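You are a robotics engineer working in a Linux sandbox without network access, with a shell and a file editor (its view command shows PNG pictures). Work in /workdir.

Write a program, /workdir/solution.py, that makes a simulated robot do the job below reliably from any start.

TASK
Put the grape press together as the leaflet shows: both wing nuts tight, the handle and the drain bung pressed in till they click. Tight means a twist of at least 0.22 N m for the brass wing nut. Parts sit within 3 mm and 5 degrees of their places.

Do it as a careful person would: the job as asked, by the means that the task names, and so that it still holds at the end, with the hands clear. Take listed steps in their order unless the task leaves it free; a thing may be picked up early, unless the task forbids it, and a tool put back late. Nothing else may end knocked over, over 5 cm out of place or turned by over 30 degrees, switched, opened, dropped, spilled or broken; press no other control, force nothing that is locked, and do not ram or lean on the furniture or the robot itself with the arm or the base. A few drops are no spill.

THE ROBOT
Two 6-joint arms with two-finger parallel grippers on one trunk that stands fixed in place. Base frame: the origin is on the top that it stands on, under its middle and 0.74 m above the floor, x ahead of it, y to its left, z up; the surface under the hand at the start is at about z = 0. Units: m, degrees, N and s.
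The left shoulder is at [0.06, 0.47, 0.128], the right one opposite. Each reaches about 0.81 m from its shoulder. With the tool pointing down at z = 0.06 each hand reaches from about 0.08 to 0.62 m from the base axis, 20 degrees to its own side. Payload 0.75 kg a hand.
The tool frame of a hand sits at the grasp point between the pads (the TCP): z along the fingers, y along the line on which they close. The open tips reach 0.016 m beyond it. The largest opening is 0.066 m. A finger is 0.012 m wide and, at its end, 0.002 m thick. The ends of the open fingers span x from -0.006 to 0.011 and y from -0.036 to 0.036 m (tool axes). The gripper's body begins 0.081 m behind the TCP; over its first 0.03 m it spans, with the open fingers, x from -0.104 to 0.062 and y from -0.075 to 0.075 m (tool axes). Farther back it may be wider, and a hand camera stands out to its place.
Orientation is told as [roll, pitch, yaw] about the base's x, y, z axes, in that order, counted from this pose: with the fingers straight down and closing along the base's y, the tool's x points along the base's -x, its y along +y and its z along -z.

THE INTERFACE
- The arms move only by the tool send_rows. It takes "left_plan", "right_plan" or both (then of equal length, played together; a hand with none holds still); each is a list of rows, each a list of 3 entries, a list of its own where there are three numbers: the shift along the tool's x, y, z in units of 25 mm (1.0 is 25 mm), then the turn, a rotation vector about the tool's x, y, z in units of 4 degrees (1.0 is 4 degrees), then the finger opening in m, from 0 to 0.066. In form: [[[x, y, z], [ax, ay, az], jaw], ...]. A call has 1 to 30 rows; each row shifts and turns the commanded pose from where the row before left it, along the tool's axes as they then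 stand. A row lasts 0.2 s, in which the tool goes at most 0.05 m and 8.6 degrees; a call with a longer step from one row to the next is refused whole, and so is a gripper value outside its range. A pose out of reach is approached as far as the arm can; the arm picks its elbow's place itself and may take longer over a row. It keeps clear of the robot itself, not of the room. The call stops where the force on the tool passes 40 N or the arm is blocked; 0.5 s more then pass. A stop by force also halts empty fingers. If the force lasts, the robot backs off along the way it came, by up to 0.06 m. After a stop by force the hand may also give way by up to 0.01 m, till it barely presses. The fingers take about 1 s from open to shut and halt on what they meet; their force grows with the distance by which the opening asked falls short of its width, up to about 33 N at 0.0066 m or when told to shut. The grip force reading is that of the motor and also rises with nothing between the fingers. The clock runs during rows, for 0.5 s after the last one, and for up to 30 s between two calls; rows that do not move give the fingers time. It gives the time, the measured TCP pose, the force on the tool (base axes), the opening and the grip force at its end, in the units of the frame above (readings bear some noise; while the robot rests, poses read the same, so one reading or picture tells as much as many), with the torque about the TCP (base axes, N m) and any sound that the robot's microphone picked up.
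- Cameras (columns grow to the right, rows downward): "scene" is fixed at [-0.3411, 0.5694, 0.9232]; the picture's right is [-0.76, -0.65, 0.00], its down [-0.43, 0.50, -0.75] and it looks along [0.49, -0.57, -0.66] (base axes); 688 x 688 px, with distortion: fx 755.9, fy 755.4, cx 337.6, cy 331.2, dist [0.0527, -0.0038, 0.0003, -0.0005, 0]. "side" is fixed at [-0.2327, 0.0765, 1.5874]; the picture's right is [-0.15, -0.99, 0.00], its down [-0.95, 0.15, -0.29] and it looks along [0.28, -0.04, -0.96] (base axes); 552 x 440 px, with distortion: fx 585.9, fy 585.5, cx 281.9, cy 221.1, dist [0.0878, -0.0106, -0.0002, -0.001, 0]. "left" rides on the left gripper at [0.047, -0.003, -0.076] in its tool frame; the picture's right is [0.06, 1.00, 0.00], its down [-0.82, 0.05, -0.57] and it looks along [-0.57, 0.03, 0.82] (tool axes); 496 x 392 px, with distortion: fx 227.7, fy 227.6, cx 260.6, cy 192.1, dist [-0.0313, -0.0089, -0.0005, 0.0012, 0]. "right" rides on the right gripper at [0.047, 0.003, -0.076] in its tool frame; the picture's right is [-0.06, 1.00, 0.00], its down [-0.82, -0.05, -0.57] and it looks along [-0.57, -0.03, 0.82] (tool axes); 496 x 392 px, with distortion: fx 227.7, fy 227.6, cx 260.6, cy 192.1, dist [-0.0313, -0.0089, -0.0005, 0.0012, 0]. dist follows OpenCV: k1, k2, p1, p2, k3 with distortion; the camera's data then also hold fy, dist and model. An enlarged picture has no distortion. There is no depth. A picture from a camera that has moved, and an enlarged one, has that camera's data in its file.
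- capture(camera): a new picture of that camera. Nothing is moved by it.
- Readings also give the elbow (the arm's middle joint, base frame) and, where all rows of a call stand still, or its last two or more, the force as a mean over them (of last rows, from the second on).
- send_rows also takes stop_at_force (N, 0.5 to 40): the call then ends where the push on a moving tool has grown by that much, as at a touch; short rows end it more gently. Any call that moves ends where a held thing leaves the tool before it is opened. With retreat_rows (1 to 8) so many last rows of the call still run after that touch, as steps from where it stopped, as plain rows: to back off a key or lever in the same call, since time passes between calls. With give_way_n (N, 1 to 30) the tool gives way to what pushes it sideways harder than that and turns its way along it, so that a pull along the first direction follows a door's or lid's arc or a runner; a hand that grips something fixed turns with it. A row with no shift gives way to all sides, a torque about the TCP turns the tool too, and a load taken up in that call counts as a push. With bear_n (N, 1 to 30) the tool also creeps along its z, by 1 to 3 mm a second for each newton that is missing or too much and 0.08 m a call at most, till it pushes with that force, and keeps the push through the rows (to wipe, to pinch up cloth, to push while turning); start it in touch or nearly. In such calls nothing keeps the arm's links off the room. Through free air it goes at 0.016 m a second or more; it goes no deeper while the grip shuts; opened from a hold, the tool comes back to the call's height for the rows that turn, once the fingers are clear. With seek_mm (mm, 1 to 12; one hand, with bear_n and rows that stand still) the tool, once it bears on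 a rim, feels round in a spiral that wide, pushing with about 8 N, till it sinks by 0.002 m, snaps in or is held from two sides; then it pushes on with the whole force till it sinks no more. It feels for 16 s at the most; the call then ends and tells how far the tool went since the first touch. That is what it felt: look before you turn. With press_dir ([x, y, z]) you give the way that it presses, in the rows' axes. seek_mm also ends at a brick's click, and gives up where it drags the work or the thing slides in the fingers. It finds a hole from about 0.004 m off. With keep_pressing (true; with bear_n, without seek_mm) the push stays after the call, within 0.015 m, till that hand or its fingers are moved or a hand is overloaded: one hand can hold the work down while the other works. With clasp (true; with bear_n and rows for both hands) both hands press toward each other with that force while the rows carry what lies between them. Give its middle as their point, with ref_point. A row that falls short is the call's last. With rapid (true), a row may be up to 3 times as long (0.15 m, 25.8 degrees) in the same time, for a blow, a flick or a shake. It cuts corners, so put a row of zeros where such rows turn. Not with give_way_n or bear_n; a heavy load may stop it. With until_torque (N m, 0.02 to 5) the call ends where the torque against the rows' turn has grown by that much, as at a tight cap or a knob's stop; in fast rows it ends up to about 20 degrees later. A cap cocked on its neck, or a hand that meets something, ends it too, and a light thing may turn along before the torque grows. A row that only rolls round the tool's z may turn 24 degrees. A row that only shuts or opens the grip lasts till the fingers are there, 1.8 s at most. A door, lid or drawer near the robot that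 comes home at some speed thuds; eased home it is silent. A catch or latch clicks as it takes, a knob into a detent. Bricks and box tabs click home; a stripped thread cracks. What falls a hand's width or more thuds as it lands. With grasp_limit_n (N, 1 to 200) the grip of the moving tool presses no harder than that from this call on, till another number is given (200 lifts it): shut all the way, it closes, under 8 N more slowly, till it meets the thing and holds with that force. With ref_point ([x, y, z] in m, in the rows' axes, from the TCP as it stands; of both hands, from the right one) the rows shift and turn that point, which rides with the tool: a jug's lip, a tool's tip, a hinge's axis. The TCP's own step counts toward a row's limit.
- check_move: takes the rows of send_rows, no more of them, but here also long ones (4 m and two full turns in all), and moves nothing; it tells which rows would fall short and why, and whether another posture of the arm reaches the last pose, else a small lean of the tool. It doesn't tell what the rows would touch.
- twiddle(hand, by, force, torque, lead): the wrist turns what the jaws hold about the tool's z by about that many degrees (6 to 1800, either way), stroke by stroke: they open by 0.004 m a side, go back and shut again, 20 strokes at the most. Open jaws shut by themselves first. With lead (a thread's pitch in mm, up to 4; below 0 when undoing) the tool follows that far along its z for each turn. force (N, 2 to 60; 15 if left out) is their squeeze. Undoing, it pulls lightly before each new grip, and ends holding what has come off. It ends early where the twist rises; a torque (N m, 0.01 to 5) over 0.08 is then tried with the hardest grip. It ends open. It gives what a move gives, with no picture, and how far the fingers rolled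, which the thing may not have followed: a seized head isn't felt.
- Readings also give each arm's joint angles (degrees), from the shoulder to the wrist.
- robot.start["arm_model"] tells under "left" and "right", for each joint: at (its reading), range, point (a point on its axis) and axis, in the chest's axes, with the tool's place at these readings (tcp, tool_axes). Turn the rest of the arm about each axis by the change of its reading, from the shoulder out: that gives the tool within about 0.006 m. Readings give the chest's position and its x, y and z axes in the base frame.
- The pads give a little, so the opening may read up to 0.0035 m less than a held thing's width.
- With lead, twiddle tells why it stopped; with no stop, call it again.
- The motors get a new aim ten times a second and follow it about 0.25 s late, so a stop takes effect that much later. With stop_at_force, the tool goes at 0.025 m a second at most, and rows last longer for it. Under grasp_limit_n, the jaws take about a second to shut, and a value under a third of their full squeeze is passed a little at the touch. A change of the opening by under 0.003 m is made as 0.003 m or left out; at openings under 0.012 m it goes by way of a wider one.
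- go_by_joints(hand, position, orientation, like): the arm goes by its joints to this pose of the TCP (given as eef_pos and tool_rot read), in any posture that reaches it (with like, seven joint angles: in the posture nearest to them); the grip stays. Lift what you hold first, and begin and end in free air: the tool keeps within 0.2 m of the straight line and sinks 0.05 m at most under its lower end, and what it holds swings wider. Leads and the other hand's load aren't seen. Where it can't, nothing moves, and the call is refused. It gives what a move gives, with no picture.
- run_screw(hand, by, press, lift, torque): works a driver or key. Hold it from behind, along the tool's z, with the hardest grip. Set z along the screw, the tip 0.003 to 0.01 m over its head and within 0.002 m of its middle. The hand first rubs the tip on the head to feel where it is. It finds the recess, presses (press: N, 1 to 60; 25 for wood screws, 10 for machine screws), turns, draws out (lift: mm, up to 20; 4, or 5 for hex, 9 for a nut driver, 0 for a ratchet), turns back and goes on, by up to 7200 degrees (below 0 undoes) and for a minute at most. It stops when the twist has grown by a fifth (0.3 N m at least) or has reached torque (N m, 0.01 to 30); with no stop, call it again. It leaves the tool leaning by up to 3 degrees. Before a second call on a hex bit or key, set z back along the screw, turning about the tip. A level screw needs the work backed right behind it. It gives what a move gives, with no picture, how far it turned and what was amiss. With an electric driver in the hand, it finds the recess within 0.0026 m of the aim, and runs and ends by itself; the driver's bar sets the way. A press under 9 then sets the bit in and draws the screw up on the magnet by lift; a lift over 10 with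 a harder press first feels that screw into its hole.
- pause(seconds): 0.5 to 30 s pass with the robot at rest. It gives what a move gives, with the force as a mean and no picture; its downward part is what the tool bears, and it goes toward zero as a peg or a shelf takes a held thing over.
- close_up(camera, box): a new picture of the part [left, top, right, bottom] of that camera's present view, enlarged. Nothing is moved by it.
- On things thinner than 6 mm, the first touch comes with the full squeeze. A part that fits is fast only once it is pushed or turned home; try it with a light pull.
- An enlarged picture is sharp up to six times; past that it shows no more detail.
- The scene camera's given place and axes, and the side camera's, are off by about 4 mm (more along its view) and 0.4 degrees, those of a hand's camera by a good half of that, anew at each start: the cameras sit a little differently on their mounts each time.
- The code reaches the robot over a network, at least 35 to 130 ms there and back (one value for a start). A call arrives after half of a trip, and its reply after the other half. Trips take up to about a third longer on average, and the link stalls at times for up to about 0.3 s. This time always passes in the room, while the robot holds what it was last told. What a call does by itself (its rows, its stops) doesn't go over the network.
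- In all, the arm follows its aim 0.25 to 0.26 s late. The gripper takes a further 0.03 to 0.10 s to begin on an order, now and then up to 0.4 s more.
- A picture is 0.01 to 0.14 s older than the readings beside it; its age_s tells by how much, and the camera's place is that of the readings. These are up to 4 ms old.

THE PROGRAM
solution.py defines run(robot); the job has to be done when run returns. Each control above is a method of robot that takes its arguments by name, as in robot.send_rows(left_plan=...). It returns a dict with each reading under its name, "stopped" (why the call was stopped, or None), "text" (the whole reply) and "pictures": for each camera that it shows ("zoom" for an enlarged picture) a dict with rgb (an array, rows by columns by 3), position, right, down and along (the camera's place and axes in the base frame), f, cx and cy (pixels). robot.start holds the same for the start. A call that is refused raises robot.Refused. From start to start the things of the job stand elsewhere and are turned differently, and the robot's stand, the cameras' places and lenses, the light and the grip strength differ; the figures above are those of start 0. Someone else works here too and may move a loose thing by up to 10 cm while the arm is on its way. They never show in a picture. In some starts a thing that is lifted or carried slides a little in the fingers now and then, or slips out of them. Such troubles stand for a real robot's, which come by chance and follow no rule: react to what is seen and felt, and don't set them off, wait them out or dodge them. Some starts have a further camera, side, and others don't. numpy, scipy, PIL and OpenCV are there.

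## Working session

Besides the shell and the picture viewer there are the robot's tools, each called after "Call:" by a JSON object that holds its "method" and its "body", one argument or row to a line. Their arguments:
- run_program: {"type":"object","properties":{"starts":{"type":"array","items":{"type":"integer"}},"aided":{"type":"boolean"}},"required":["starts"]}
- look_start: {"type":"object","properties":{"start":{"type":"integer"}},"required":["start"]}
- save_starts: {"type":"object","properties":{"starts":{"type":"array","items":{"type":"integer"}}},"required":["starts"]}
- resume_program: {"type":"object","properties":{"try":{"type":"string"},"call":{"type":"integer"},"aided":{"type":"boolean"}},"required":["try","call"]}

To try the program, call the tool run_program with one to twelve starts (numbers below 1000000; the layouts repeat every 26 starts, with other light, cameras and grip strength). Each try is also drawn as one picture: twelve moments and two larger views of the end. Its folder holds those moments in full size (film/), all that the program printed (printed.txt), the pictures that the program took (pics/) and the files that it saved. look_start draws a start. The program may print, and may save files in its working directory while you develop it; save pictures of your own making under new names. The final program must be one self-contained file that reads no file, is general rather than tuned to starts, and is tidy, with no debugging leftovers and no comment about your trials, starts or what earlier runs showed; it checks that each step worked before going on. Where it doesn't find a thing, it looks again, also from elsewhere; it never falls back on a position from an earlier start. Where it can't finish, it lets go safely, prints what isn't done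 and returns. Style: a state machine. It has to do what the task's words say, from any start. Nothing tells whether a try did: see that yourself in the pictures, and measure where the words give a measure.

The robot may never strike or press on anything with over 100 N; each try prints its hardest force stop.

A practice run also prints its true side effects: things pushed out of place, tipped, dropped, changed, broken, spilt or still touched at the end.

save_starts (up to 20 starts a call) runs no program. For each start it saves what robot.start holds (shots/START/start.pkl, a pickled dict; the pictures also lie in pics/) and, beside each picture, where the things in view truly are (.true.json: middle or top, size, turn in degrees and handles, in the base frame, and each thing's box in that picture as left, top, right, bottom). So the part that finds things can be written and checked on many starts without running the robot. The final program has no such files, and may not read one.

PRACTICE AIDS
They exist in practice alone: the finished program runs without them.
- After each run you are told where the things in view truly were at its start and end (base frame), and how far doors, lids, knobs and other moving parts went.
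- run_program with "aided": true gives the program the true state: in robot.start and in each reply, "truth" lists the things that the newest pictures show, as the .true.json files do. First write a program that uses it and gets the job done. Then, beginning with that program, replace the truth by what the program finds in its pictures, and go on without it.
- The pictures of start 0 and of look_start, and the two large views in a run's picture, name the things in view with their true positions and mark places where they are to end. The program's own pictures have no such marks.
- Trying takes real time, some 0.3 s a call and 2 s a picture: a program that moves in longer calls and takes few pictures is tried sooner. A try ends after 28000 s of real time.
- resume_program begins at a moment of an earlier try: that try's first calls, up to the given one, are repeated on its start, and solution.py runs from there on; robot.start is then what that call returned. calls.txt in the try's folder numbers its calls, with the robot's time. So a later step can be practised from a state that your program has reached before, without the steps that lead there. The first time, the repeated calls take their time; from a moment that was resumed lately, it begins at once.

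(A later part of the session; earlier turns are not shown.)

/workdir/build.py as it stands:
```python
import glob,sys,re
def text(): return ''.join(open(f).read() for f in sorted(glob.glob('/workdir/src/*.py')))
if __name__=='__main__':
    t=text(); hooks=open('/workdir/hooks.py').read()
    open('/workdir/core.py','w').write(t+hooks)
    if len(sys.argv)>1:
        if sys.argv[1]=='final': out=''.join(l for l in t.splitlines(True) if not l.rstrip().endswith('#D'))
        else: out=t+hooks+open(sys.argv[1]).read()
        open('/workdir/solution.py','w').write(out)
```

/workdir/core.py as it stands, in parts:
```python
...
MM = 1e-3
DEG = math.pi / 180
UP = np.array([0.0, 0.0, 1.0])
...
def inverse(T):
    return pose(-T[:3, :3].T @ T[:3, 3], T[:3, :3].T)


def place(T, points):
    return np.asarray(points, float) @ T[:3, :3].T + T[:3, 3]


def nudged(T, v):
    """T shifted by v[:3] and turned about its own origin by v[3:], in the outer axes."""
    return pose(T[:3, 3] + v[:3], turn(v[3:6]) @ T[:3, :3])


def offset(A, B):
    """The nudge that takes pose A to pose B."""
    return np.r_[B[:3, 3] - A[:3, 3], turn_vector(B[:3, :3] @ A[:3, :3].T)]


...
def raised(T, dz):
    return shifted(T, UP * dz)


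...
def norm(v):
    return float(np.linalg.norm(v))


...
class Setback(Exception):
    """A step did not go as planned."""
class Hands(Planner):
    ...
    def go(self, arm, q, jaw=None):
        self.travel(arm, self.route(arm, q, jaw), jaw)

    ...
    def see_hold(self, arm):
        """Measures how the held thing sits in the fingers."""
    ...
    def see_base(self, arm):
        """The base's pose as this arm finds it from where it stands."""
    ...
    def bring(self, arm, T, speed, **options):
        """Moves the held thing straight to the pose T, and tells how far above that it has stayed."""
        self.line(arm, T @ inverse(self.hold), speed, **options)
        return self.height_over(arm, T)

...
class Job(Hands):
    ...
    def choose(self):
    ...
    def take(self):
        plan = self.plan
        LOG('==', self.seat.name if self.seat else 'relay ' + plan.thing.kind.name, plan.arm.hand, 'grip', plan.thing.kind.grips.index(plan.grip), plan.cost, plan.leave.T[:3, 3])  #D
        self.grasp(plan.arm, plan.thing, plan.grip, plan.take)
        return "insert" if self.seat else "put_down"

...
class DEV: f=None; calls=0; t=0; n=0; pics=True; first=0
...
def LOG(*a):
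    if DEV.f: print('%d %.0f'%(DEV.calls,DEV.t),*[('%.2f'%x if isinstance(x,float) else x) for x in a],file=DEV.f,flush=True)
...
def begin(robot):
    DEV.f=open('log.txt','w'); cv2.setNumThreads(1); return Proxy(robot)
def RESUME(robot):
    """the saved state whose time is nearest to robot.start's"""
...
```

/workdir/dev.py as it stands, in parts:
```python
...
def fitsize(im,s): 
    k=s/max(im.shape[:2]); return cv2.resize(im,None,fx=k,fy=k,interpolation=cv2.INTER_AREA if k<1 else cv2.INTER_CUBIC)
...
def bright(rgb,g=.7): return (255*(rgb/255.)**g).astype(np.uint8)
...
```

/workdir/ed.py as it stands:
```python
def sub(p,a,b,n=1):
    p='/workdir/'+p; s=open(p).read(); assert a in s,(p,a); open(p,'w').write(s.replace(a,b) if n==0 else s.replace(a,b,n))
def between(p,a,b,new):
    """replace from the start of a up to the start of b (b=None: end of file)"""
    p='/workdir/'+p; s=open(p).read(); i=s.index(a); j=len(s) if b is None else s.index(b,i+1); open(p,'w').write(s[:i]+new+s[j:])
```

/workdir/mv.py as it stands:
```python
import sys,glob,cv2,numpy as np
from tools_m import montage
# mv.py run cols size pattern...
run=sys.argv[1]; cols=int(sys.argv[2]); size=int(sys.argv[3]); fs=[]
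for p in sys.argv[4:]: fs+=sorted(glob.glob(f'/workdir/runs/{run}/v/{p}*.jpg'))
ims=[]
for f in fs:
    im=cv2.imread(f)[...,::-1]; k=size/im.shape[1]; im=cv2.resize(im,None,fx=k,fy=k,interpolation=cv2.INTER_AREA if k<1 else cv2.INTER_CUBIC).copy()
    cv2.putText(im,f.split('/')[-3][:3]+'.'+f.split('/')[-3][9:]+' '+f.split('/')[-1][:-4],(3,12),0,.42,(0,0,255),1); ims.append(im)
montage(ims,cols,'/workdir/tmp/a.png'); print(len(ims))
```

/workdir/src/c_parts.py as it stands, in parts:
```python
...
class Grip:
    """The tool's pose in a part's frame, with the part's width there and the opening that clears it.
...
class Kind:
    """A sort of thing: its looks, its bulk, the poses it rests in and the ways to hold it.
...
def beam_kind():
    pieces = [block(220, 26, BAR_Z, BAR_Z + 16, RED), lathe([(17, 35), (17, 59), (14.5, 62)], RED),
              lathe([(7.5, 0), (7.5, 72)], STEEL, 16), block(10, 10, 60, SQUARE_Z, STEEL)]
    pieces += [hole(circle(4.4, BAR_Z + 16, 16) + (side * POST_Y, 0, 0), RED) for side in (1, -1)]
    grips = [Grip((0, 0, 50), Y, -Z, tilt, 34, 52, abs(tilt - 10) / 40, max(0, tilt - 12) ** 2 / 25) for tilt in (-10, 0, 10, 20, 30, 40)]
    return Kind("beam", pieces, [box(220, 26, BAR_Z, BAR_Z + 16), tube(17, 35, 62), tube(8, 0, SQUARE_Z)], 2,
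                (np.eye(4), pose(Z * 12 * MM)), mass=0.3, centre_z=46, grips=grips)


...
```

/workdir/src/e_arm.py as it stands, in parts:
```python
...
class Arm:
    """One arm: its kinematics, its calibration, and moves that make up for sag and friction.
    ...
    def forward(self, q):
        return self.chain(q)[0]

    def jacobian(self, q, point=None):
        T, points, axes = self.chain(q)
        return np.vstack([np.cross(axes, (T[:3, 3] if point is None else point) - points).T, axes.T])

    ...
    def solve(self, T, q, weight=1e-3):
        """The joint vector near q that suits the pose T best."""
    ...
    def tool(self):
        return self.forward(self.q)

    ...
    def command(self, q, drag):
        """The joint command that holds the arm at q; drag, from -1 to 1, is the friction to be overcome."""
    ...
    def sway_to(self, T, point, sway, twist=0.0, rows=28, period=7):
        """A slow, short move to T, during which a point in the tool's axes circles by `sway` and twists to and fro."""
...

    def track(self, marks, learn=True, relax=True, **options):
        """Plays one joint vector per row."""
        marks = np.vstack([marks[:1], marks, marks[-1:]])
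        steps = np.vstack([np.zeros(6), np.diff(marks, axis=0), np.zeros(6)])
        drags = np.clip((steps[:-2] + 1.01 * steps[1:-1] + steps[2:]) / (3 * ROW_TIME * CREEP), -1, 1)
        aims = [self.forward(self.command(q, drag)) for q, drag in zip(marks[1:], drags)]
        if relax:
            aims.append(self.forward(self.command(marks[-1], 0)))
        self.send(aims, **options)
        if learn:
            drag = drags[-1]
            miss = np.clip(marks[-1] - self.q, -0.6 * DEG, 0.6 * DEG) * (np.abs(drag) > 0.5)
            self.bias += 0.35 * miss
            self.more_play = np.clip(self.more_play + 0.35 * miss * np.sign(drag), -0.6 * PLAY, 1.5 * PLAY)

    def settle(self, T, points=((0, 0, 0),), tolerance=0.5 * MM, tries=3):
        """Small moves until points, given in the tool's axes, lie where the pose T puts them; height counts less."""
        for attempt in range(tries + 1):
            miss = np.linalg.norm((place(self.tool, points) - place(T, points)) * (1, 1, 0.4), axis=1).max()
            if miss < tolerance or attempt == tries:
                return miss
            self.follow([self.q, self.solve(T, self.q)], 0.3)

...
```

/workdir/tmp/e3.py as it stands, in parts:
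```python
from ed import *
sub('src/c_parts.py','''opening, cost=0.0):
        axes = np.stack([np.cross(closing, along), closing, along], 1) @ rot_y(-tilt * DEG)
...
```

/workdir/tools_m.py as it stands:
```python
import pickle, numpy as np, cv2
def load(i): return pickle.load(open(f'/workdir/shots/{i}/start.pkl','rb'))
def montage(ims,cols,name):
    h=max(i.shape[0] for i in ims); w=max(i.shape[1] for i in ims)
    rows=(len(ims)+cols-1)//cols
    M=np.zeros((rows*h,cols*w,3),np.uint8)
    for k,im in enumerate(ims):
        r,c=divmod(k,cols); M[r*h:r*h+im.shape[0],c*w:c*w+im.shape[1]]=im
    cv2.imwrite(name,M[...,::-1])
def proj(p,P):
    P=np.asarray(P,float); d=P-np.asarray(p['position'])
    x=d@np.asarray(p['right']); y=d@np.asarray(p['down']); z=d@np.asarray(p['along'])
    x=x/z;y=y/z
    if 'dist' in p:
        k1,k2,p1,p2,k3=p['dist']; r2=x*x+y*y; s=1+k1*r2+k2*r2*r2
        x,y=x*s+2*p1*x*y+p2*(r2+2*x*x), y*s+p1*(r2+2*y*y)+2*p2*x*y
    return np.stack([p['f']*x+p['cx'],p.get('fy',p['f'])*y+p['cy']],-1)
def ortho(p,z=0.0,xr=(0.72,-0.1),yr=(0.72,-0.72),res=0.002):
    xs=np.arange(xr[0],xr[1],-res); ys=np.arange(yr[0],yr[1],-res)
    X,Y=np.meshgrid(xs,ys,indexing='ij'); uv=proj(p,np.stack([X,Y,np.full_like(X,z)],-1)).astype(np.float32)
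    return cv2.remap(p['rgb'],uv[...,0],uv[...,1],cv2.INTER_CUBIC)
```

Call:
{"method": "resume_program", "body": {
  "try": "023_start2",
  "call": 410
}}

```text
start 2: the program ran to its end; ended at 881 s after 77 calls; force stops 0; side effects: none; picture: runs/024_start2/film.png
truly, at the start (base frame, m): oak stave middle [0.171, 0.124, 0.066], turned -59.0 degrees; oak stave middle [0.216, 0.151, 0.066], turned -59.0 degrees; oak stave middle [0.194, 0.084, 0.066], turned -59.0 degrees; oak stave middle [0.239, 0.111, 0.066], turned -59.0 degrees; oak stave middle [0.218, 0.045, 0.066], turned -59.0 degrees; oak stave middle [0.263, 0.072, 0.066], turned -59.0 degrees; oak stave middle [0.221, -0.333, 0.066], turned -90.0 degrees; oak stave middle [0.273, -0.334, 0.066], turned -90.0 degrees; oak stave middle [0.221, -0.379, 0.066], turned -90.0 degrees; oak stave middle [0.273, -0.38, 0.066], turned -90.0 degrees; oak stave middle [0.221, -0.425, 0.066], turned -90.0 degrees; oak stave middle [0.273, -0.426, 0.066], turned -90.0 degrees; black eared hoop middle [0.397, 0.106, 0.008], turned -90.0 degrees; tinned top hoop middle [0.402, -0.251, 0.01], turned 6.0 degrees; press follower middle [0.396, -0.452, 0.042], turned 98.0 degrees; red press beam middle [0.529, 0.338, 0.044], turned -65.0 degrees
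truly, at the end (base frame, m): oak stave middle [0.31, -0.044, 0.07], turned -105.0 degrees; oak stave middle [0.254, -0.141, 0.07], turned -135.0 degrees; oak stave middle [0.28, -0.044, 0.07], turned -75.0 degrees; oak stave middle [0.28, -0.156, 0.07], turned -104.0 degrees; oak stave middle [0.254, -0.059, 0.07], turned -45.0 degrees; oak stave middle [0.239, -0.085, 0.07], turned -15.0 degrees; oak stave middle [0.31, -0.156, 0.07], turned -75.0 degrees; oak stave middle [0.351, -0.115, 0.07], turned -15.0 degrees; oak stave middle [0.336, -0.059, 0.07], turned -135.0 degrees; oak stave middle [0.239, -0.115, 0.07], turned 15.0 degrees; oak stave middle [0.336, -0.141, 0.07], turned -45.0 degrees; oak stave middle [0.351, -0.085, 0.07], turned 15.0 degrees; black eared hoop middle [0.295, -0.1, 0.07], turned -90.0 degrees; tinned top hoop middle [0.295, -0.099, 0.121], turned -8.0 degrees; press follower middle [0.295, -0.1, 0.072], turned 98.0 degrees; red press beam middle [0.294, -0.101, 0.163], turned 90.0 degrees
```

```bash
cd /workdir && ./lg 024_start2 | head -70
```

```text
0 0 resume (0.09999999999991183, '/workdir/runs/023_start2/s/0410_15.pkl')
410 0 share [('l', 0, 15.6)]
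410 0 == relay beam left grip 2 0.20 [ 0.13 -0.03  0.  ]
413 747 refit beam [-1.8 1.6 -0.5|0.3 -0.3 0.3] 0.73 603
415 751 at [0.5 -0.9 0.2|-0.2 -0.0 0.1] q [ -18.46   34.36   72.13    7.38   80.34 -136.35]
417 754 shut [-0.6 -0.0 -0.6|0.0 0.2 -0.2] 33.60 32.90
419 756 hold beam [-2.3 -0.1 -0.2|-0.4 0.1 0.0] 0.79 700 w 33.60
422 765 hold beam [0.2 -0.2 0.1|0.1 0.2 0.0] 0.79 700 w 33.60
424 769 down 3.09
427 773 share [('r', 0, 0.1)]
427 773 == beam right grip 2 0.07 [ 0.29 -0.1   0.12]
430 784 refit beam [1.3 4.4 0.1|0.4 0.3 -0.0] 0.73 604
432 788 at [-1.2 0.1 -1.1|-0.2 -0.1 0.2] q [ 80.2   18.13  99.37   2.4   52.48 -11.28]
435 792 shut [-0.7 -0.2 0.2|0.1 0.0 0.1] 33.60 32.70
438 797 hold beam [-0.8 0.4 0.6|-0.1 -0.0 0.1] 0.78 700 w 33.60
440 799 base [0.7 0.3 -0.1|-0.0 -0.0 -0.0] 0.55 52
441 800 over [0.1 -0.3 32.0|-0.1 0.0 0.0]
442 802 gate [0.2 0.0 -1.9|0.3 -0.2 -0.1]
443 802 hold beam [-0.0 -0.1 -0.0|0.1 -0.0 -0.1] 0.78 700 w 33.60
445 810 sway [0.8 -0.5 -2.0|0.4 -0.3 -0.2]
446 810 hold beam [1.3 0.7 -1.1|-0.5 0.7 0.1] 0.76 700 w 33.60
448 817 sway [-0.5 0.1 -1.0|0.5 -0.4 0.1]
449 817 hold beam [0.6 -0.0 -0.1|0.0 0.7 -0.1] 0.75 700 w 33.60
451 825 sway [-0.5 0.2 -4.4|0.2 -0.0 -0.0]
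452 825 hold beam [-1.6 0.1 0.4|-0.2 -1.8 -0.8] 0.73 700 w 33.60
455 828 hold beam [-1.5 -0.7 1.3|0.4 -0.8 -0.3] 0.72 700 w 33.60
457 830 base [0.6 0.3 -0.3|0.0 -0.0 -0.1] 0.59 50
460 835 over [0.1 0.2 32.1|0.2 0.1 -0.0]
461 837 gate [1.0 0.3 -2.0|0.3 -0.1 -0.2]
462 837 hold beam [-1.1 -0.3 0.5|0.3 0.1 -0.1] 0.73 700 w 33.60
463 839 more [1.4 2.1 -2.4|0.9 -0.5 -0.2]
465 846 sway [0.7 1.7 -2.1|0.6 -0.5 -0.0]
466 846 hold beam [1.4 0.3 -0.5|-0.3 0.3 -0.3] 0.73 700 w 33.60
468 854 sway [0.3 0.3 -1.8|0.4 -0.1 -0.1]
469 854 hold beam [-0.0 -0.1 -0.0|-0.0 0.0 -0.4] 0.73 700 w 33.30
471 862 sway [0.1 0.4 -1.7|0.3 -0.2 0.1]
472 862 hold beam [1.1 0.5 -1.0|-0.4 0.6 -0.3] 0.72 700 w 33.30
475 866 hold beam [0.2 0.3 -0.3|-0.2 0.1 0.0] 0.74 700 w 33.30
477 867 base [0.9 0.4 -0.3|-0.0 -0.0 -0.0] 0.64 48
480 872 over [1.6 -1.0 32.3|-0.1 0.0 -0.1]
481 874 gate [-0.9 0.4 -3.4|0.2 0.2 0.2]
482 874 hold beam [-0.9 -0.5 1.1|0.3 -0.3 -0.2] 0.74 700 w 33.30
483 876 down [-0.1 1.6 -2.9|0.2 -0.0 0.0]
487 881 refit beam [-0.4 -1.2 -2.0|-1.3 0.8 -0.1] 0.68 625
487 881 seated [-0.4 -1.2 -2.0|-1.3 0.8 -0.1]
```

```bash
cd /workdir && ./py mv.py 024_start2 3 496 0440 0443 0452 0466 0482 0487
```

```text
6
```

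View /workdir/tmp/a.png

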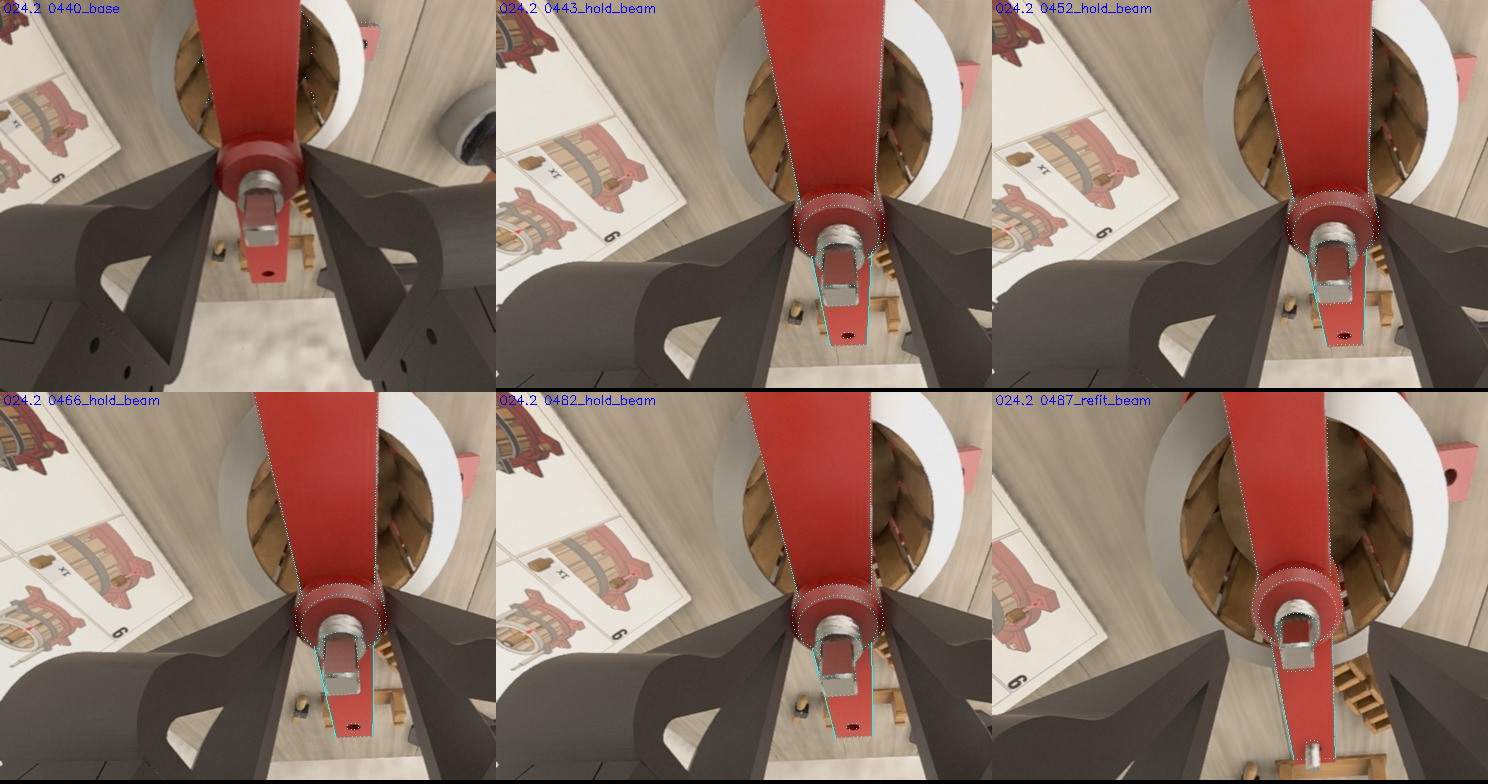

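```bash
cd /workdir && python3 -c "
import json;d=json.load(open('shots/4/pics/000_scene.true.json')) if 0 else None
import glob;f=glob.glob('shots/4/**/*scene.true.json',recursive=True)[0];d=json.load(open(f));print(type(d));d=d if isinstance(d,list) else d[list(d)[0]];print(d[0]);print(d[-4:])"; cat runs/024_start2/states.txt
```

```text
<class 'dict'>
0427_15.pkl 773.20 -0.3100
0487_16.pkl 880.90 0.2073Traceback (most recent call last):
  File "<string>", line 3, in <module>
    import glob;f=glob.glob('shots/4/**/*scene.true.json',recursive=True)[0];d=json.load(open(f));print(type(d));d=d if isinstance(d,list) else d[list(d)[0]];print(d[0]);print(d[-4:])
                                                                                                                                                                    ~^^^
TypeError: 'float' object is not subscriptable
```

```bash
cd /workdir && python3 -c "
import json,glob;f=glob.glob('shots/4/**/*scene.true.json',recursive=True)[0];d=json.load(open(f));print(d.keys())
for k,v in d.items(): print(k, v[-2:] if isinstance(v,list) else v)"
```

```text
dict_keys(['time_s', 'things'])
time_s 0.0
things [{'name': 'press follower', 'centre': [0.315, -0.401, 0.042], 'size': [0.101, 0.101, 0.084], 'yaw': -87.0, 'tilt': 0, 'foot_top_z': [0.0, 0.084], 'box': [487, 424, 533, 494]}, {'name': 'red press beam', 'centre': [0.39, 0.488, 0.044], 'size': [0.22, 0.034, 0.087], 'yaw': -154.0, 'tilt': 0, 'foot_top_z': [0.0, 0.087], 'box': [135, 191, 192, 250]}]
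```

```bash
cd /workdir && python3 - <<'EOF'
from ed import *
between('src/e_arm.py',"    def sway_to(","    def track(",'''    def sway_to(self, T, point, sway, twist=0.0, turning=1.0, rows=28, period=7):
        """A short move to T, during which a point in the tool's axes swings by `sway` and twists to and fro.

        The direction of the swing turns, so that the point crosses its middle from all sides.
        """
        J = self.jacobian(self.q, place(self.tool, point))[[0, 1, 2, 5]] * np.array([1, 1, 0.5, 0.1])[:, None]
        share = J.T * np.array([1, 0.002, 0.5, 1, 1, 1])[:, None]
        phase = np.arange(rows + 1) * 2 * math.pi / period
        size = np.interp(np.linspace(0, 1, rows + 1), [0, 0.1, 0.85, 1], [0, 0.7, 1.2, 0])
        way = np.exp(1j * phase) if turning == 1 else np.sin(phase) * np.exp(1j * (turning * phase + np.random.uniform(0, 6.3)))
        wanted = size * np.array([sway * way.real, sway * way.imag, 0 * phase, 0.1 * twist * np.sin(0.62 * phase)])
        swaying = share @ np.linalg.solve(J @ share + 1e-4 * np.eye(4), wanted)
        self.track(self.solve(T, self.q) + swaying.T, learn=False)

''')
EOF
cat > x_9.py <<'EOF'

def run(robot):
    robot=begin(robot); c=RESUME(robot); DEV.pics=False; rng=np.random.default_rng(1)
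    try:
        c.choose(); c.take()
        arm,stop,seat=c.plan.arm,c.plan.leave,c.seat
        c.go(arm,stop.lifted); g=raised(stop.T,seat.gates[0]); H=np.array([[.094,0,.039],[-.094,0,.039]])
        def look():
            f,DEV.f=DEV.f,None; c.see_hold(arm); DEV.f=f
        def dz(): return (place(arm.tool@c.hold,H)-place(g,H))*1e3
        def err(): return ' '.join('(%.1f %.1f %.1f)'%tuple(v) for v in dz())
        for rep in range(8):
          a=rep*2.4; aim=nudged(g,np.r_[1.5e-3*np.cos(a),1.5e-3*np.sin(a),0,0,0,.4*DEG*(-1)**rep])
          for mode in 'ABC':
            c.bring(arm,raised(g,.005),.2,learn=False); look()
            arm.settle(raised(aim,.003)@inverse(c.hold),place(c.hold,H),.6*MM,2); s='%s %s'%(mode,err())
            c.bring(arm,raised(aim,-.007),.12,learn=False); look(); s+=' > '+err()
            if dz()[:,2].max()>-4.5:
                arm.sway_to(raised(aim,-.011)@inverse(c.hold),place(c.hold,[0,0,.039]),*{'A':(3*MM,1*DEG,.13),'B':(2.5*MM,1*DEG,1),'C':(4.5*MM,1.5*DEG,.13)}[mode]); look(); s+=' >> '+err()
            LOG(s,'IN' if dz()[:,2].max()<-4.5 else '')
    except Exception: LOG(traceback.format_exc())
EOF
python3 build.py x_9.py
```

```text
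(no output)
```

Call:
{"method": "resume_program", "body": {
  "try": "024_start2",
  "call": 427
}}

```text
start 2: the program ran to its end; ended at 1137 s after 219 calls; force stops 0; side effects: gp beam is still touched; picture: runs/025_start2/film.png
truly, at the start (base frame, m): oak stave middle [0.171, 0.124, 0.066], turned -59.0 degrees; oak stave middle [0.216, 0.151, 0.066], turned -59.0 degrees; oak stave middle [0.194, 0.084, 0.066], turned -59.0 degrees; oak stave middle [0.239, 0.111, 0.066], turned -59.0 degrees; oak stave middle [0.218, 0.045, 0.066], turned -59.0 degrees; oak stave middle [0.263, 0.072, 0.066], turned -59.0 degrees; oak stave middle [0.221, -0.333, 0.066], turned -90.0 degrees; oak stave middle [0.273, -0.334, 0.066], turned -90.0 degrees; oak stave middle [0.221, -0.379, 0.066], turned -90.0 degrees; oak stave middle [0.273, -0.38, 0.066], turned -90.0 degrees; oak stave middle [0.221, -0.425, 0.066], turned -90.0 degrees; oak stave middle [0.273, -0.426, 0.066], turned -90.0 degrees; black eared hoop middle [0.397, 0.106, 0.008], turned -90.0 degrees; tinned top hoop middle [0.402, -0.251, 0.01], turned 6.0 degrees; press follower middle [0.396, -0.452, 0.042], turned 98.0 degrees; red press beam middle [0.529, 0.338, 0.044], turned -65.0 degrees
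truly, at the end (base frame, m): oak stave middle [0.31, -0.044, 0.07], turned -105.0 degrees; oak stave middle [0.254, -0.141, 0.07], turned -135.0 degrees; oak stave middle [0.28, -0.044, 0.07], turned -75.0 degrees; oak stave middle [0.254, -0.059, 0.07], turned -45.0 degrees; oak stave middle [0.239, -0.085, 0.07], turned -15.0 degrees; oak stave middle [0.351, -0.115, 0.07], turned -15.0 degrees; oak stave middle [0.336, -0.059, 0.07], turned -135.0 degrees; oak stave middle [0.239, -0.115, 0.07], turned 15.0 degrees; oak stave middle [0.336, -0.141, 0.07], turned -45.0 degrees; oak stave middle [0.351, -0.085, 0.07], turned 15.0 degrees; black eared hoop middle [0.295, -0.1, 0.07], turned -90.0 degrees; tinned top hoop middle [0.295, -0.099, 0.121], turned -8.0 degrees; press follower middle [0.295, -0.1, 0.072], turned 98.0 degrees; red press beam middle [0.297, -0.105, 0.196], turned 83.0 degrees; brass wing nut middle [0.225, -0.185, 0.011], turned 72.0 degrees; brass wing nut middle [0.182, -0.253, 0.011], turned 103.0 degrees
```

```bash
cd /workdir && ./lg 025_start2 160 | cut -d' ' -f3- | tail -n +6
```

```text
shut [-0.5 -0.2 0.3|-0.0 0.1 0.3] 33.60 32.90
A (-0.0 -0.8 3.0) (1.8 -0.8 3.4) > (1.2 -0.9 -1.2) (2.8 -0.9 -2.7) >> (0.7 2.8 -2.8) (0.3 2.8 -2.9) 
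B (1.1 1.2 3.2) (2.7 1.3 2.8) > (0.9 -1.1 -1.2) (2.3 -1.1 -2.3) >> (0.1 0.2 -1.6) (-0.2 0.2 -1.1) 
C (0.0 0.2 1.0) (1.6 0.2 1.5) > (0.5 -1.5 -3.1) (1.4 -1.4 -0.1) >> (0.9 -1.1 -11.2) (2.0 -1.0 -9.2) IN
A (-0.9 1.2 3.8) (-2.1 1.2 3.1) > (-0.3 3.0 -1.1) (-2.1 3.0 -0.9) >> (-0.5 3.2 -1.1) (1.6 3.5 -11.4) 
B (-0.4 1.1 2.4) (-1.6 1.1 2.2) > (0.1 1.1 -7.4) (0.1 1.2 -5.8) IN
C (0.1 0.9 2.2) (-1.6 0.9 2.1) > (1.8 1.6 -3.0) (-0.4 1.9 6.7) >> (-2.2 0.2 -10.7) (-0.6 0.7 3.2) 
A (0.1 -1.4 3.3) (1.1 -1.4 3.0) > (0.9 0.2 -0.7) (2.3 0.3 3.7) >> (0.6 -1.2 -1.3) (1.5 -1.1 4.7) 
B (-1.1 -1.6 3.4) (-0.0 -1.6 3.4) > (1.7 2.0 -0.5) (0.3 2.0 3.7) >> (-0.7 0.7 0.1) (1.4 0.7 3.2) 
C (0.3 -0.3 5.0) (1.9 -0.3 4.0) > (2.4 1.0 -0.1) (2.6 1.0 2.7) >> (-0.6 -0.5 -5.4) (0.7 -0.2 6.3) 
A (0.1 1.3 3.5) (-0.9 1.3 2.9) > (3.0 4.9 0.7) (1.1 4.9 2.2) >> (3.7 4.0 0.2) (0.1 4.0 2.8) 
B (2.0 1.8 2.9) (-0.0 1.8 2.1) > (4.9 2.3 4.9) (1.5 2.3 3.0) >> (2.8 3.5 9.1) (0.7 3.6 3.6) 
C (1.8 0.9 3.5) (-0.2 0.9 3.2) > (5.0 2.5 7.5) (1.7 2.6 2.7) >> (3.5 2.9 8.9) (2.2 3.0 3.2) 
A (-2.9 0.1 4.1) (-1.4 0.1 3.8) > (1.1 0.4 8.0) (0.4 0.5 3.2) >> (0.6 2.2 9.7) (-0.3 2.3 3.2) 
B (-2.7 -0.2 3.3) (-0.9 -0.1 3.3) > (1.6 1.1 6.8) (1.2 1.2 2.8) >> (-1.2 1.2 8.6) (-0.2 1.3 2.8) 
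C (-2.0 0.2 2.9) (-0.9 0.3 3.0) > (0.4 0.4 7.8) (0.8 0.5 2.0) >> (0.9 0.4 6.8) (1.2 0.5 2.5) 
A (2.4 -0.7 3.5) (1.1 -0.7 2.8) > (6.9 0.1 7.0) (2.1 0.2 2.3) >> (2.3 0.1 9.2) (6.1 0.3 2.0) 
B (2.6 -1.4 2.4) (1.1 -1.4 3.0) > (7.2 0.4 7.8) (2.4 0.5 2.3) >> (5.7 0.5 9.0) (1.3 0.6 3.1) 
C (3.8 0.3 3.0) (2.0 0.3 3.1) > (8.0 1.0 8.2) (2.8 1.1 2.6) >> (5.8 -0.2 8.4) (1.5 -0.1 3.1) 
A (-1.7 1.2 2.6) (0.2 1.2 3.1) > (3.0 3.0 7.2) (2.5 3.0 2.6) >> (2.5 3.6 9.5) (0.0 3.7 3.2) 
B (-1.3 1.1 3.2) (-0.3 1.1 2.9) > (3.4 3.8 8.6) (2.6 3.9 2.6) >> (3.6 2.8 8.9) (3.2 2.9 2.9) 
C (-1.2 1.6 4.0) (0.2 1.6 2.6) > (2.1 2.3 6.5) (1.8 2.4 3.1) >> (2.0 3.5 10.4) (0.8 3.7 3.6) 
A (-1.0 -2.1 3.7) (-1.7 -2.1 3.1) > (3.0 -0.7 7.9) (0.6 -0.6 2.3) >> (2.4 0.2 7.7) (0.9 0.3 3.4) 
B (0.5 -1.2 3.3) (-1.0 -1.2 3.4) > (4.7 0.3 7.6) (0.2 0.4 3.5) >> (3.2 0.5 10.2) (-1.3 0.7 3.5) 
C (-0.7 -2.1 2.5) (-1.7 -2.1 3.1) > (3.7 -0.2 7.4) (1.0 -0.2 2.5) >> (5.2 -0.5 7.8) (0.3 -0.4 2.8) 
```

```bash
cd /workdir && ls runs/025_start2/pics | wc -l; cat > tmp/v2.py <<'EOF'
from dev import *
import sys
fs=sorted(glob.glob('/workdir/runs/%s/pics/*.png'%sys.argv[1])); print(len(fs),fs[0],fs[-1])
idx=[int(a) for a in sys.argv[4:]]
ims=[]
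for i in idx:
    im=fitsize(bright(cv2.imread(fs[i])[...,::-1]),int(sys.argv[3])).copy(); cv2.putText(im,fs[i].split('/')[-1],(3,12),0,.42,(0,0,255),1); ims.append(im)
montage(ims,int(sys.argv[2]),'/workdir/tmp/a.png')
EOF
./py tmp/v2.py 025_start2 3 440 1 14 17 24 33 -1
```

```text
144
72 /workdir/runs/025_start2/pics/481_zoom.png /workdir/runs/025_start2/pics/703_right.png
```

View /workdir/tmp/a.png

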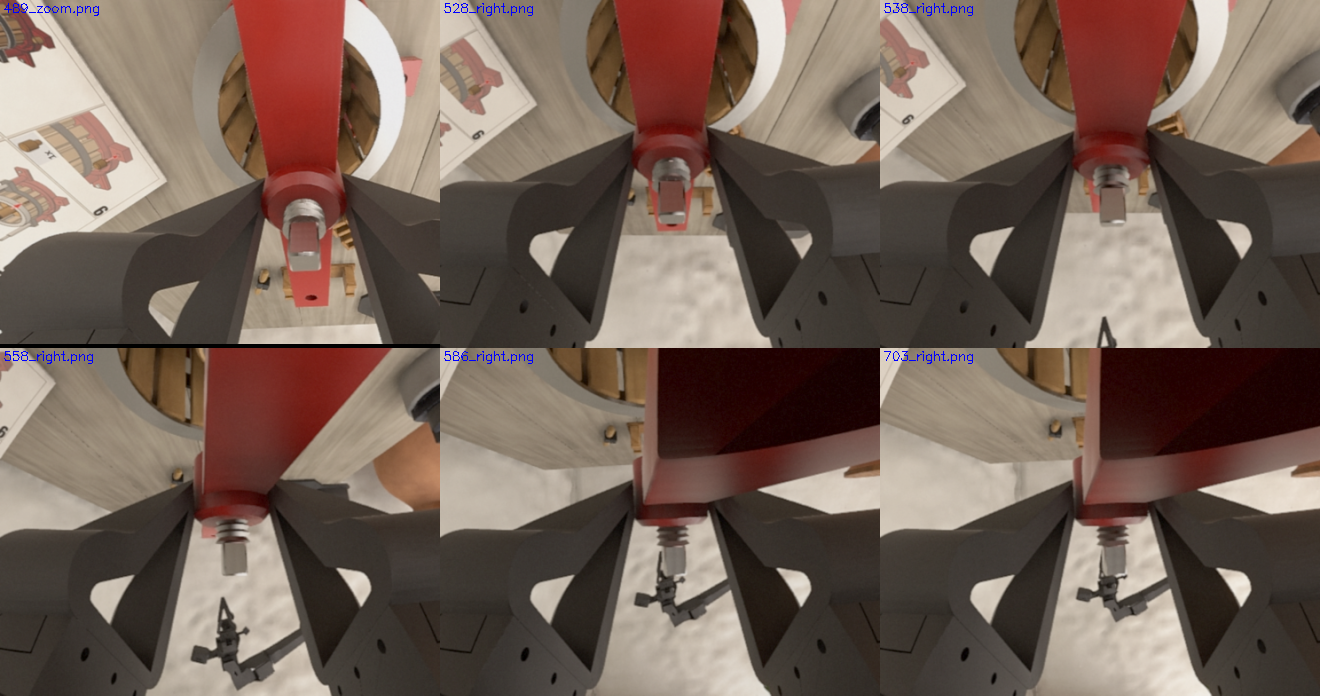

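```bash
cd /workdir
python3 - <<'EOF'
from ed import *
between('src/c_parts.py',"    grips = [Grip((0, 0, 50), Y","    return Kind(\"beam\"","""    grips = [Grip((0, 0, 50), Y, -Z, tilt, 34, 52, abs(tilt - 10) / 40, 30) for tilt in (-10, 0, 10, 20, 30, 40)]
    grips += [Grip((0, 0, 80), X, -Z, tilt, 10, 26, abs(tilt - 10) / 40) for tilt in (-10, 0, 10, 20, 30, 40)]
""")
sub('src/e_arm.py',"self.track(self.solve(T, self.q) + swaying.T, learn=False)","self.track(self.solve(T, self.q) + swaying.T, learn=False, sinking=True, relax=False)")
sub('src/e_arm.py',"def track(self, marks, learn=True, relax=True, **options):","def track(self, marks, learn=True, relax=True, sinking=False, **options):")
sub('src/e_arm.py',"        aims = [self.forward(self.command(q, drag))","        if sinking:\n            drags[:, 1] = 1\n        aims = [self.forward(self.command(q, drag))")
EOF
cat > x_9.py <<'EOF'

def run(robot):
    robot=begin(robot); c=RESUME(robot); rng=np.random.default_rng(1)
    try:
        c.choose(); c.take()
        arm,stop,seat=c.plan.arm,c.plan.leave,c.seat
        c.go(arm,stop.lifted); g=raised(stop.T,seat.gates[0]-.0015); H=np.array([[.094,0,.039],[-.094,0,.039]])
        c.see_hold(arm); c.see_base(arm); h0=c.hold
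        def look():
            f,DEV.f=DEV.f,None; c.see_hold(arm); DEV.f=f
        def dz(): return (place(arm.tool@c.hold,H)-place(g,H))*1e3
        def err(): return ' '.join('(%.1f %.1f %.1f)'%tuple(v) for v in dz())
        for rep in range(7):
          a=rep*2.4; aim=nudged(g,np.r_[1.2e-3*np.cos(a),1.2e-3*np.sin(a),0,0,0,.3*DEG*(-1)**rep])
          for mode in 'ABC':
            c.bring(arm,raised(arm.tool@c.hold,.005-dz()[:,2].min()*1e-3),.1,learn=False); c.see_hold(arm) if mode=='A' else look()
            if norm(offset(h0,c.hold)[3:])>10*DEG: raise Setback('pivot')
            arm.settle(raised(aim,.003)@inverse(c.hold),place(c.hold,H),.6*MM,2); s='%s %s'%(mode,err())
            c.bring(arm,raised(aim,-.004),.12,learn=False); look(); s+=' > '+err()
            for k in range(2):
              if dz()[:,2].max()>-3:
                arm.push=(-UP*3,place(c.hold,[0,0,.039]))
                arm.sway_to(raised(aim,-.001)@inverse(c.hold),place(c.hold,[0,0,.039]),*{'A':(3*MM,1*DEG,.13),'B':(2.5*MM,1*DEG,1),'C':(4.5*MM,1.5*DEG,.13)}[mode]); look(); s+=' >> '+err()
                arm.push=None
            LOG(s,'IN' if dz()[:,2].max()<-3 else '', (offset(h0,c.hold)[3:]/DEG).round(1))
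    except Exception: LOG(traceback.format_exc())
EOF
python3 build.py x_9.py
```

```text
(no output)
```

Call:
{"method": "resume_program", "body": {
  "try": "024_start2",
  "call": 427
}}

```text
start 2: the program ran to its end; ended at 1000 s after 124 calls; force stops 0; side effects: gp beam is still touched; picture: runs/026_start2/film.png
truly, at the start (base frame, m): oak stave middle [0.171, 0.124, 0.066], turned -59.0 degrees; oak stave middle [0.216, 0.151, 0.066], turned -59.0 degrees; oak stave middle [0.194, 0.084, 0.066], turned -59.0 degrees; oak stave middle [0.239, 0.111, 0.066], turned -59.0 degrees; oak stave middle [0.218, 0.045, 0.066], turned -59.0 degrees; oak stave middle [0.263, 0.072, 0.066], turned -59.0 degrees; oak stave middle [0.221, -0.333, 0.066], turned -90.0 degrees; oak stave middle [0.273, -0.334, 0.066], turned -90.0 degrees; oak stave middle [0.221, -0.379, 0.066], turned -90.0 degrees; oak stave middle [0.273, -0.38, 0.066], turned -90.0 degrees; oak stave middle [0.221, -0.425, 0.066], turned -90.0 degrees; oak stave middle [0.273, -0.426, 0.066], turned -90.0 degrees; black eared hoop middle [0.397, 0.106, 0.008], turned -90.0 degrees; tinned top hoop middle [0.402, -0.251, 0.01], turned 6.0 degrees; press follower middle [0.396, -0.452, 0.042], turned 98.0 degrees; red press beam middle [0.529, 0.338, 0.044], turned -65.0 degrees
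truly, at the end (base frame, m): oak stave middle [0.31, -0.044, 0.07], turned -105.0 degrees; oak stave middle [0.254, -0.141, 0.07], turned -135.0 degrees; oak stave middle [0.28, -0.044, 0.07], turned -75.0 degrees; oak stave middle [0.28, -0.156, 0.07], turned -104.0 degrees; oak stave middle [0.254, -0.059, 0.07], turned -45.0 degrees; oak stave middle [0.239, -0.085, 0.07], turned -15.0 degrees; oak stave middle [0.31, -0.156, 0.07], turned -75.0 degrees; oak stave middle [0.351, -0.115, 0.07], turned -15.0 degrees; oak stave middle [0.336, -0.059, 0.07], turned -135.0 degrees; oak stave middle [0.239, -0.115, 0.07], turned 15.0 degrees; oak stave middle [0.336, -0.141, 0.07], turned -45.0 degrees; oak stave middle [0.351, -0.085, 0.07], turned 15.0 degrees; black eared hoop middle [0.295, -0.1, 0.07], turned -90.0 degrees; tinned top hoop middle [0.295, -0.099, 0.121], turned -8.0 degrees; press follower middle [0.295, -0.1, 0.072], turned 98.0 degrees; red press beam middle [0.293, -0.101, 0.198], turned -90.0 degrees
```

```bash
cd /workdir && ./lg 026_start2 200 | cut -d' ' -f3- | tail -n +3; ./py mv.py 026_start2 3 440 043 044 | head -1
```

```text
== beam right grip 8 0.22 [ 0.29 -0.1   0.12]
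refit beam [0.1 3.1 1.2|0.2 0.7 0.1] 0.66 629
at [-0.6 0.6 -0.6|-0.1 -0.2 -0.2] q [  76.59   22.76   85.53   10.64   74.39 -106.39]
shut [-0.5 -0.4 1.4|-0.0 0.1 0.0] 9.80 32.80
hold beam [0.8 0.7 0.6|-0.6 1.4 0.0] 0.64 614 w 9.80
base [0.2 -0.4 -0.6|0.0 0.1 -0.0] 0.45 151
hold beam [0.0 -0.0 0.0|-0.0 0.0 -0.0] 0.64 615 w 9.80
A (1.4 -0.2 2.1) (1.7 -0.2 2.0) > (1.2 -0.8 -5.0) (1.6 -0.8 -4.7) IN [-0.1 -0.1 -0.1]
B (0.4 -0.3 2.6) (1.9 -0.2 3.1) > (0.6 -0.2 -1.1) (1.3 -0.2 -2.1) >> (0.7 -0.3 -6.6) (0.8 -0.3 -5.5) IN [-0.5 -0.1 -0.2]
C (0.5 0.0 3.6) (1.5 0.0 3.0) > (0.5 -1.2 -5.9) (1.3 -1.2 -5.0) IN [-0.1 -0.  -0.2]
hold beam [-0.0 -0.2 0.0|0.0 0.1 0.1] 0.63 602 w 9.80
A (-1.3 2.2 3.2) (-1.2 2.2 2.3) > (-1.4 0.3 0.8) (-1.4 0.3 0.2) >> (0.8 -0.3 -4.8) (-1.4 -0.2 0.2) >> (0.5 0.5 -8.7) (1.0 0.5 -8.7) IN [ 0.2 -0.5 -0.1]
B (0.1 1.3 1.9) (-0.9 1.3 2.2) > (-0.8 -0.4 1.1) (-1.1 -0.4 0.4) >> (2.0 -0.8 -9.4) (0.8 -0.8 -7.7) IN [-0.2 -3.9 -0.1]
C (-0.1 0.6 3.4) (-1.0 0.6 3.2) > (-1.3 -0.9 1.1) (-2.0 -0.9 -0.0) >> (0.6 -0.7 -9.3) (0.4 -0.7 -7.3) IN [-0.5 -4.7 -0.4]
hold beam [-0.4 0.2 0.0|0.1 -0.5 -0.0] 0.70 579 w 9.80
A (-1.0 -1.9 2.9) (0.4 -1.9 3.5) > (-0.1 -1.6 1.0) (-0.1 -1.6 0.2) >> (0.8 -1.1 -8.0) (1.0 -1.1 -7.3) IN [-0.7 -5.6 -0.4]
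B (0.8 -1.4 2.4) (1.3 -1.4 2.9) > (0.2 -1.1 -2.5) (0.1 -1.1 -1.7) >> (1.2 -1.2 -7.8) (0.5 -1.2 -5.3) IN [-0.2 -6.  -0.1]
C (-0.8 -1.1 2.8) (0.4 -1.1 3.0) > (-0.1 -1.8 0.6) (0.2 -1.8 -0.1) >> (1.1 -0.3 -7.8) (0.3 -0.2 -6.3) IN [-0.2 -6.6  0.1]
hold beam [-0.5 -0.0 0.1|-0.1 -0.5 -0.2] 0.72 568 w 9.80
A (-0.1 0.2 0.6) (-0.6 0.2 1.3) > (0.3 0.4 0.7) (-1.2 0.4 -0.0) >> (0.8 0.0 -8.4) (0.2 0.1 -3.3) IN [ 0.7 -7.  -0. ]
B (2.0 1.0 5.2) (1.4 1.0 4.5) > (0.4 0.0 -4.0) (0.5 0.0 -3.9) IN [ 0.7 -7.2 -0.2]
C (0.9 1.1 4.1) (0.2 1.1 4.1) > (0.7 0.2 -0.4) (0.4 0.2 -0.8) >> (0.3 -0.1 -8.8) (0.2 -0.1 -6.2) IN [ 0.6 -7.  -0. ]
hold beam [-0.0 0.1 -0.0|-0.1 -0.0 -0.0] 0.72 557 w 9.80
A (-1.9 -0.6 2.8) (-0.9 -0.6 3.1) > (-1.5 0.1 1.0) (-0.7 0.1 0.5) >> (-0.8 0.4 0.5) (0.3 0.5 -4.5) >> (0.6 -0.8 -10.1) (0.9 -0.7 -4.2) IN [ 0.1 -9.8  0.6]
B (-2.4 -1.1 1.5) (-1.6 -1.1 2.0) > (-1.7 0.1 0.4) (-0.8 0.1 -0.1) >> (0.2 0.0 -6.3) (0.3 0.0 -5.0) IN [  0.3 -10.7   0.4]
Traceback (most recent call last):


4
```

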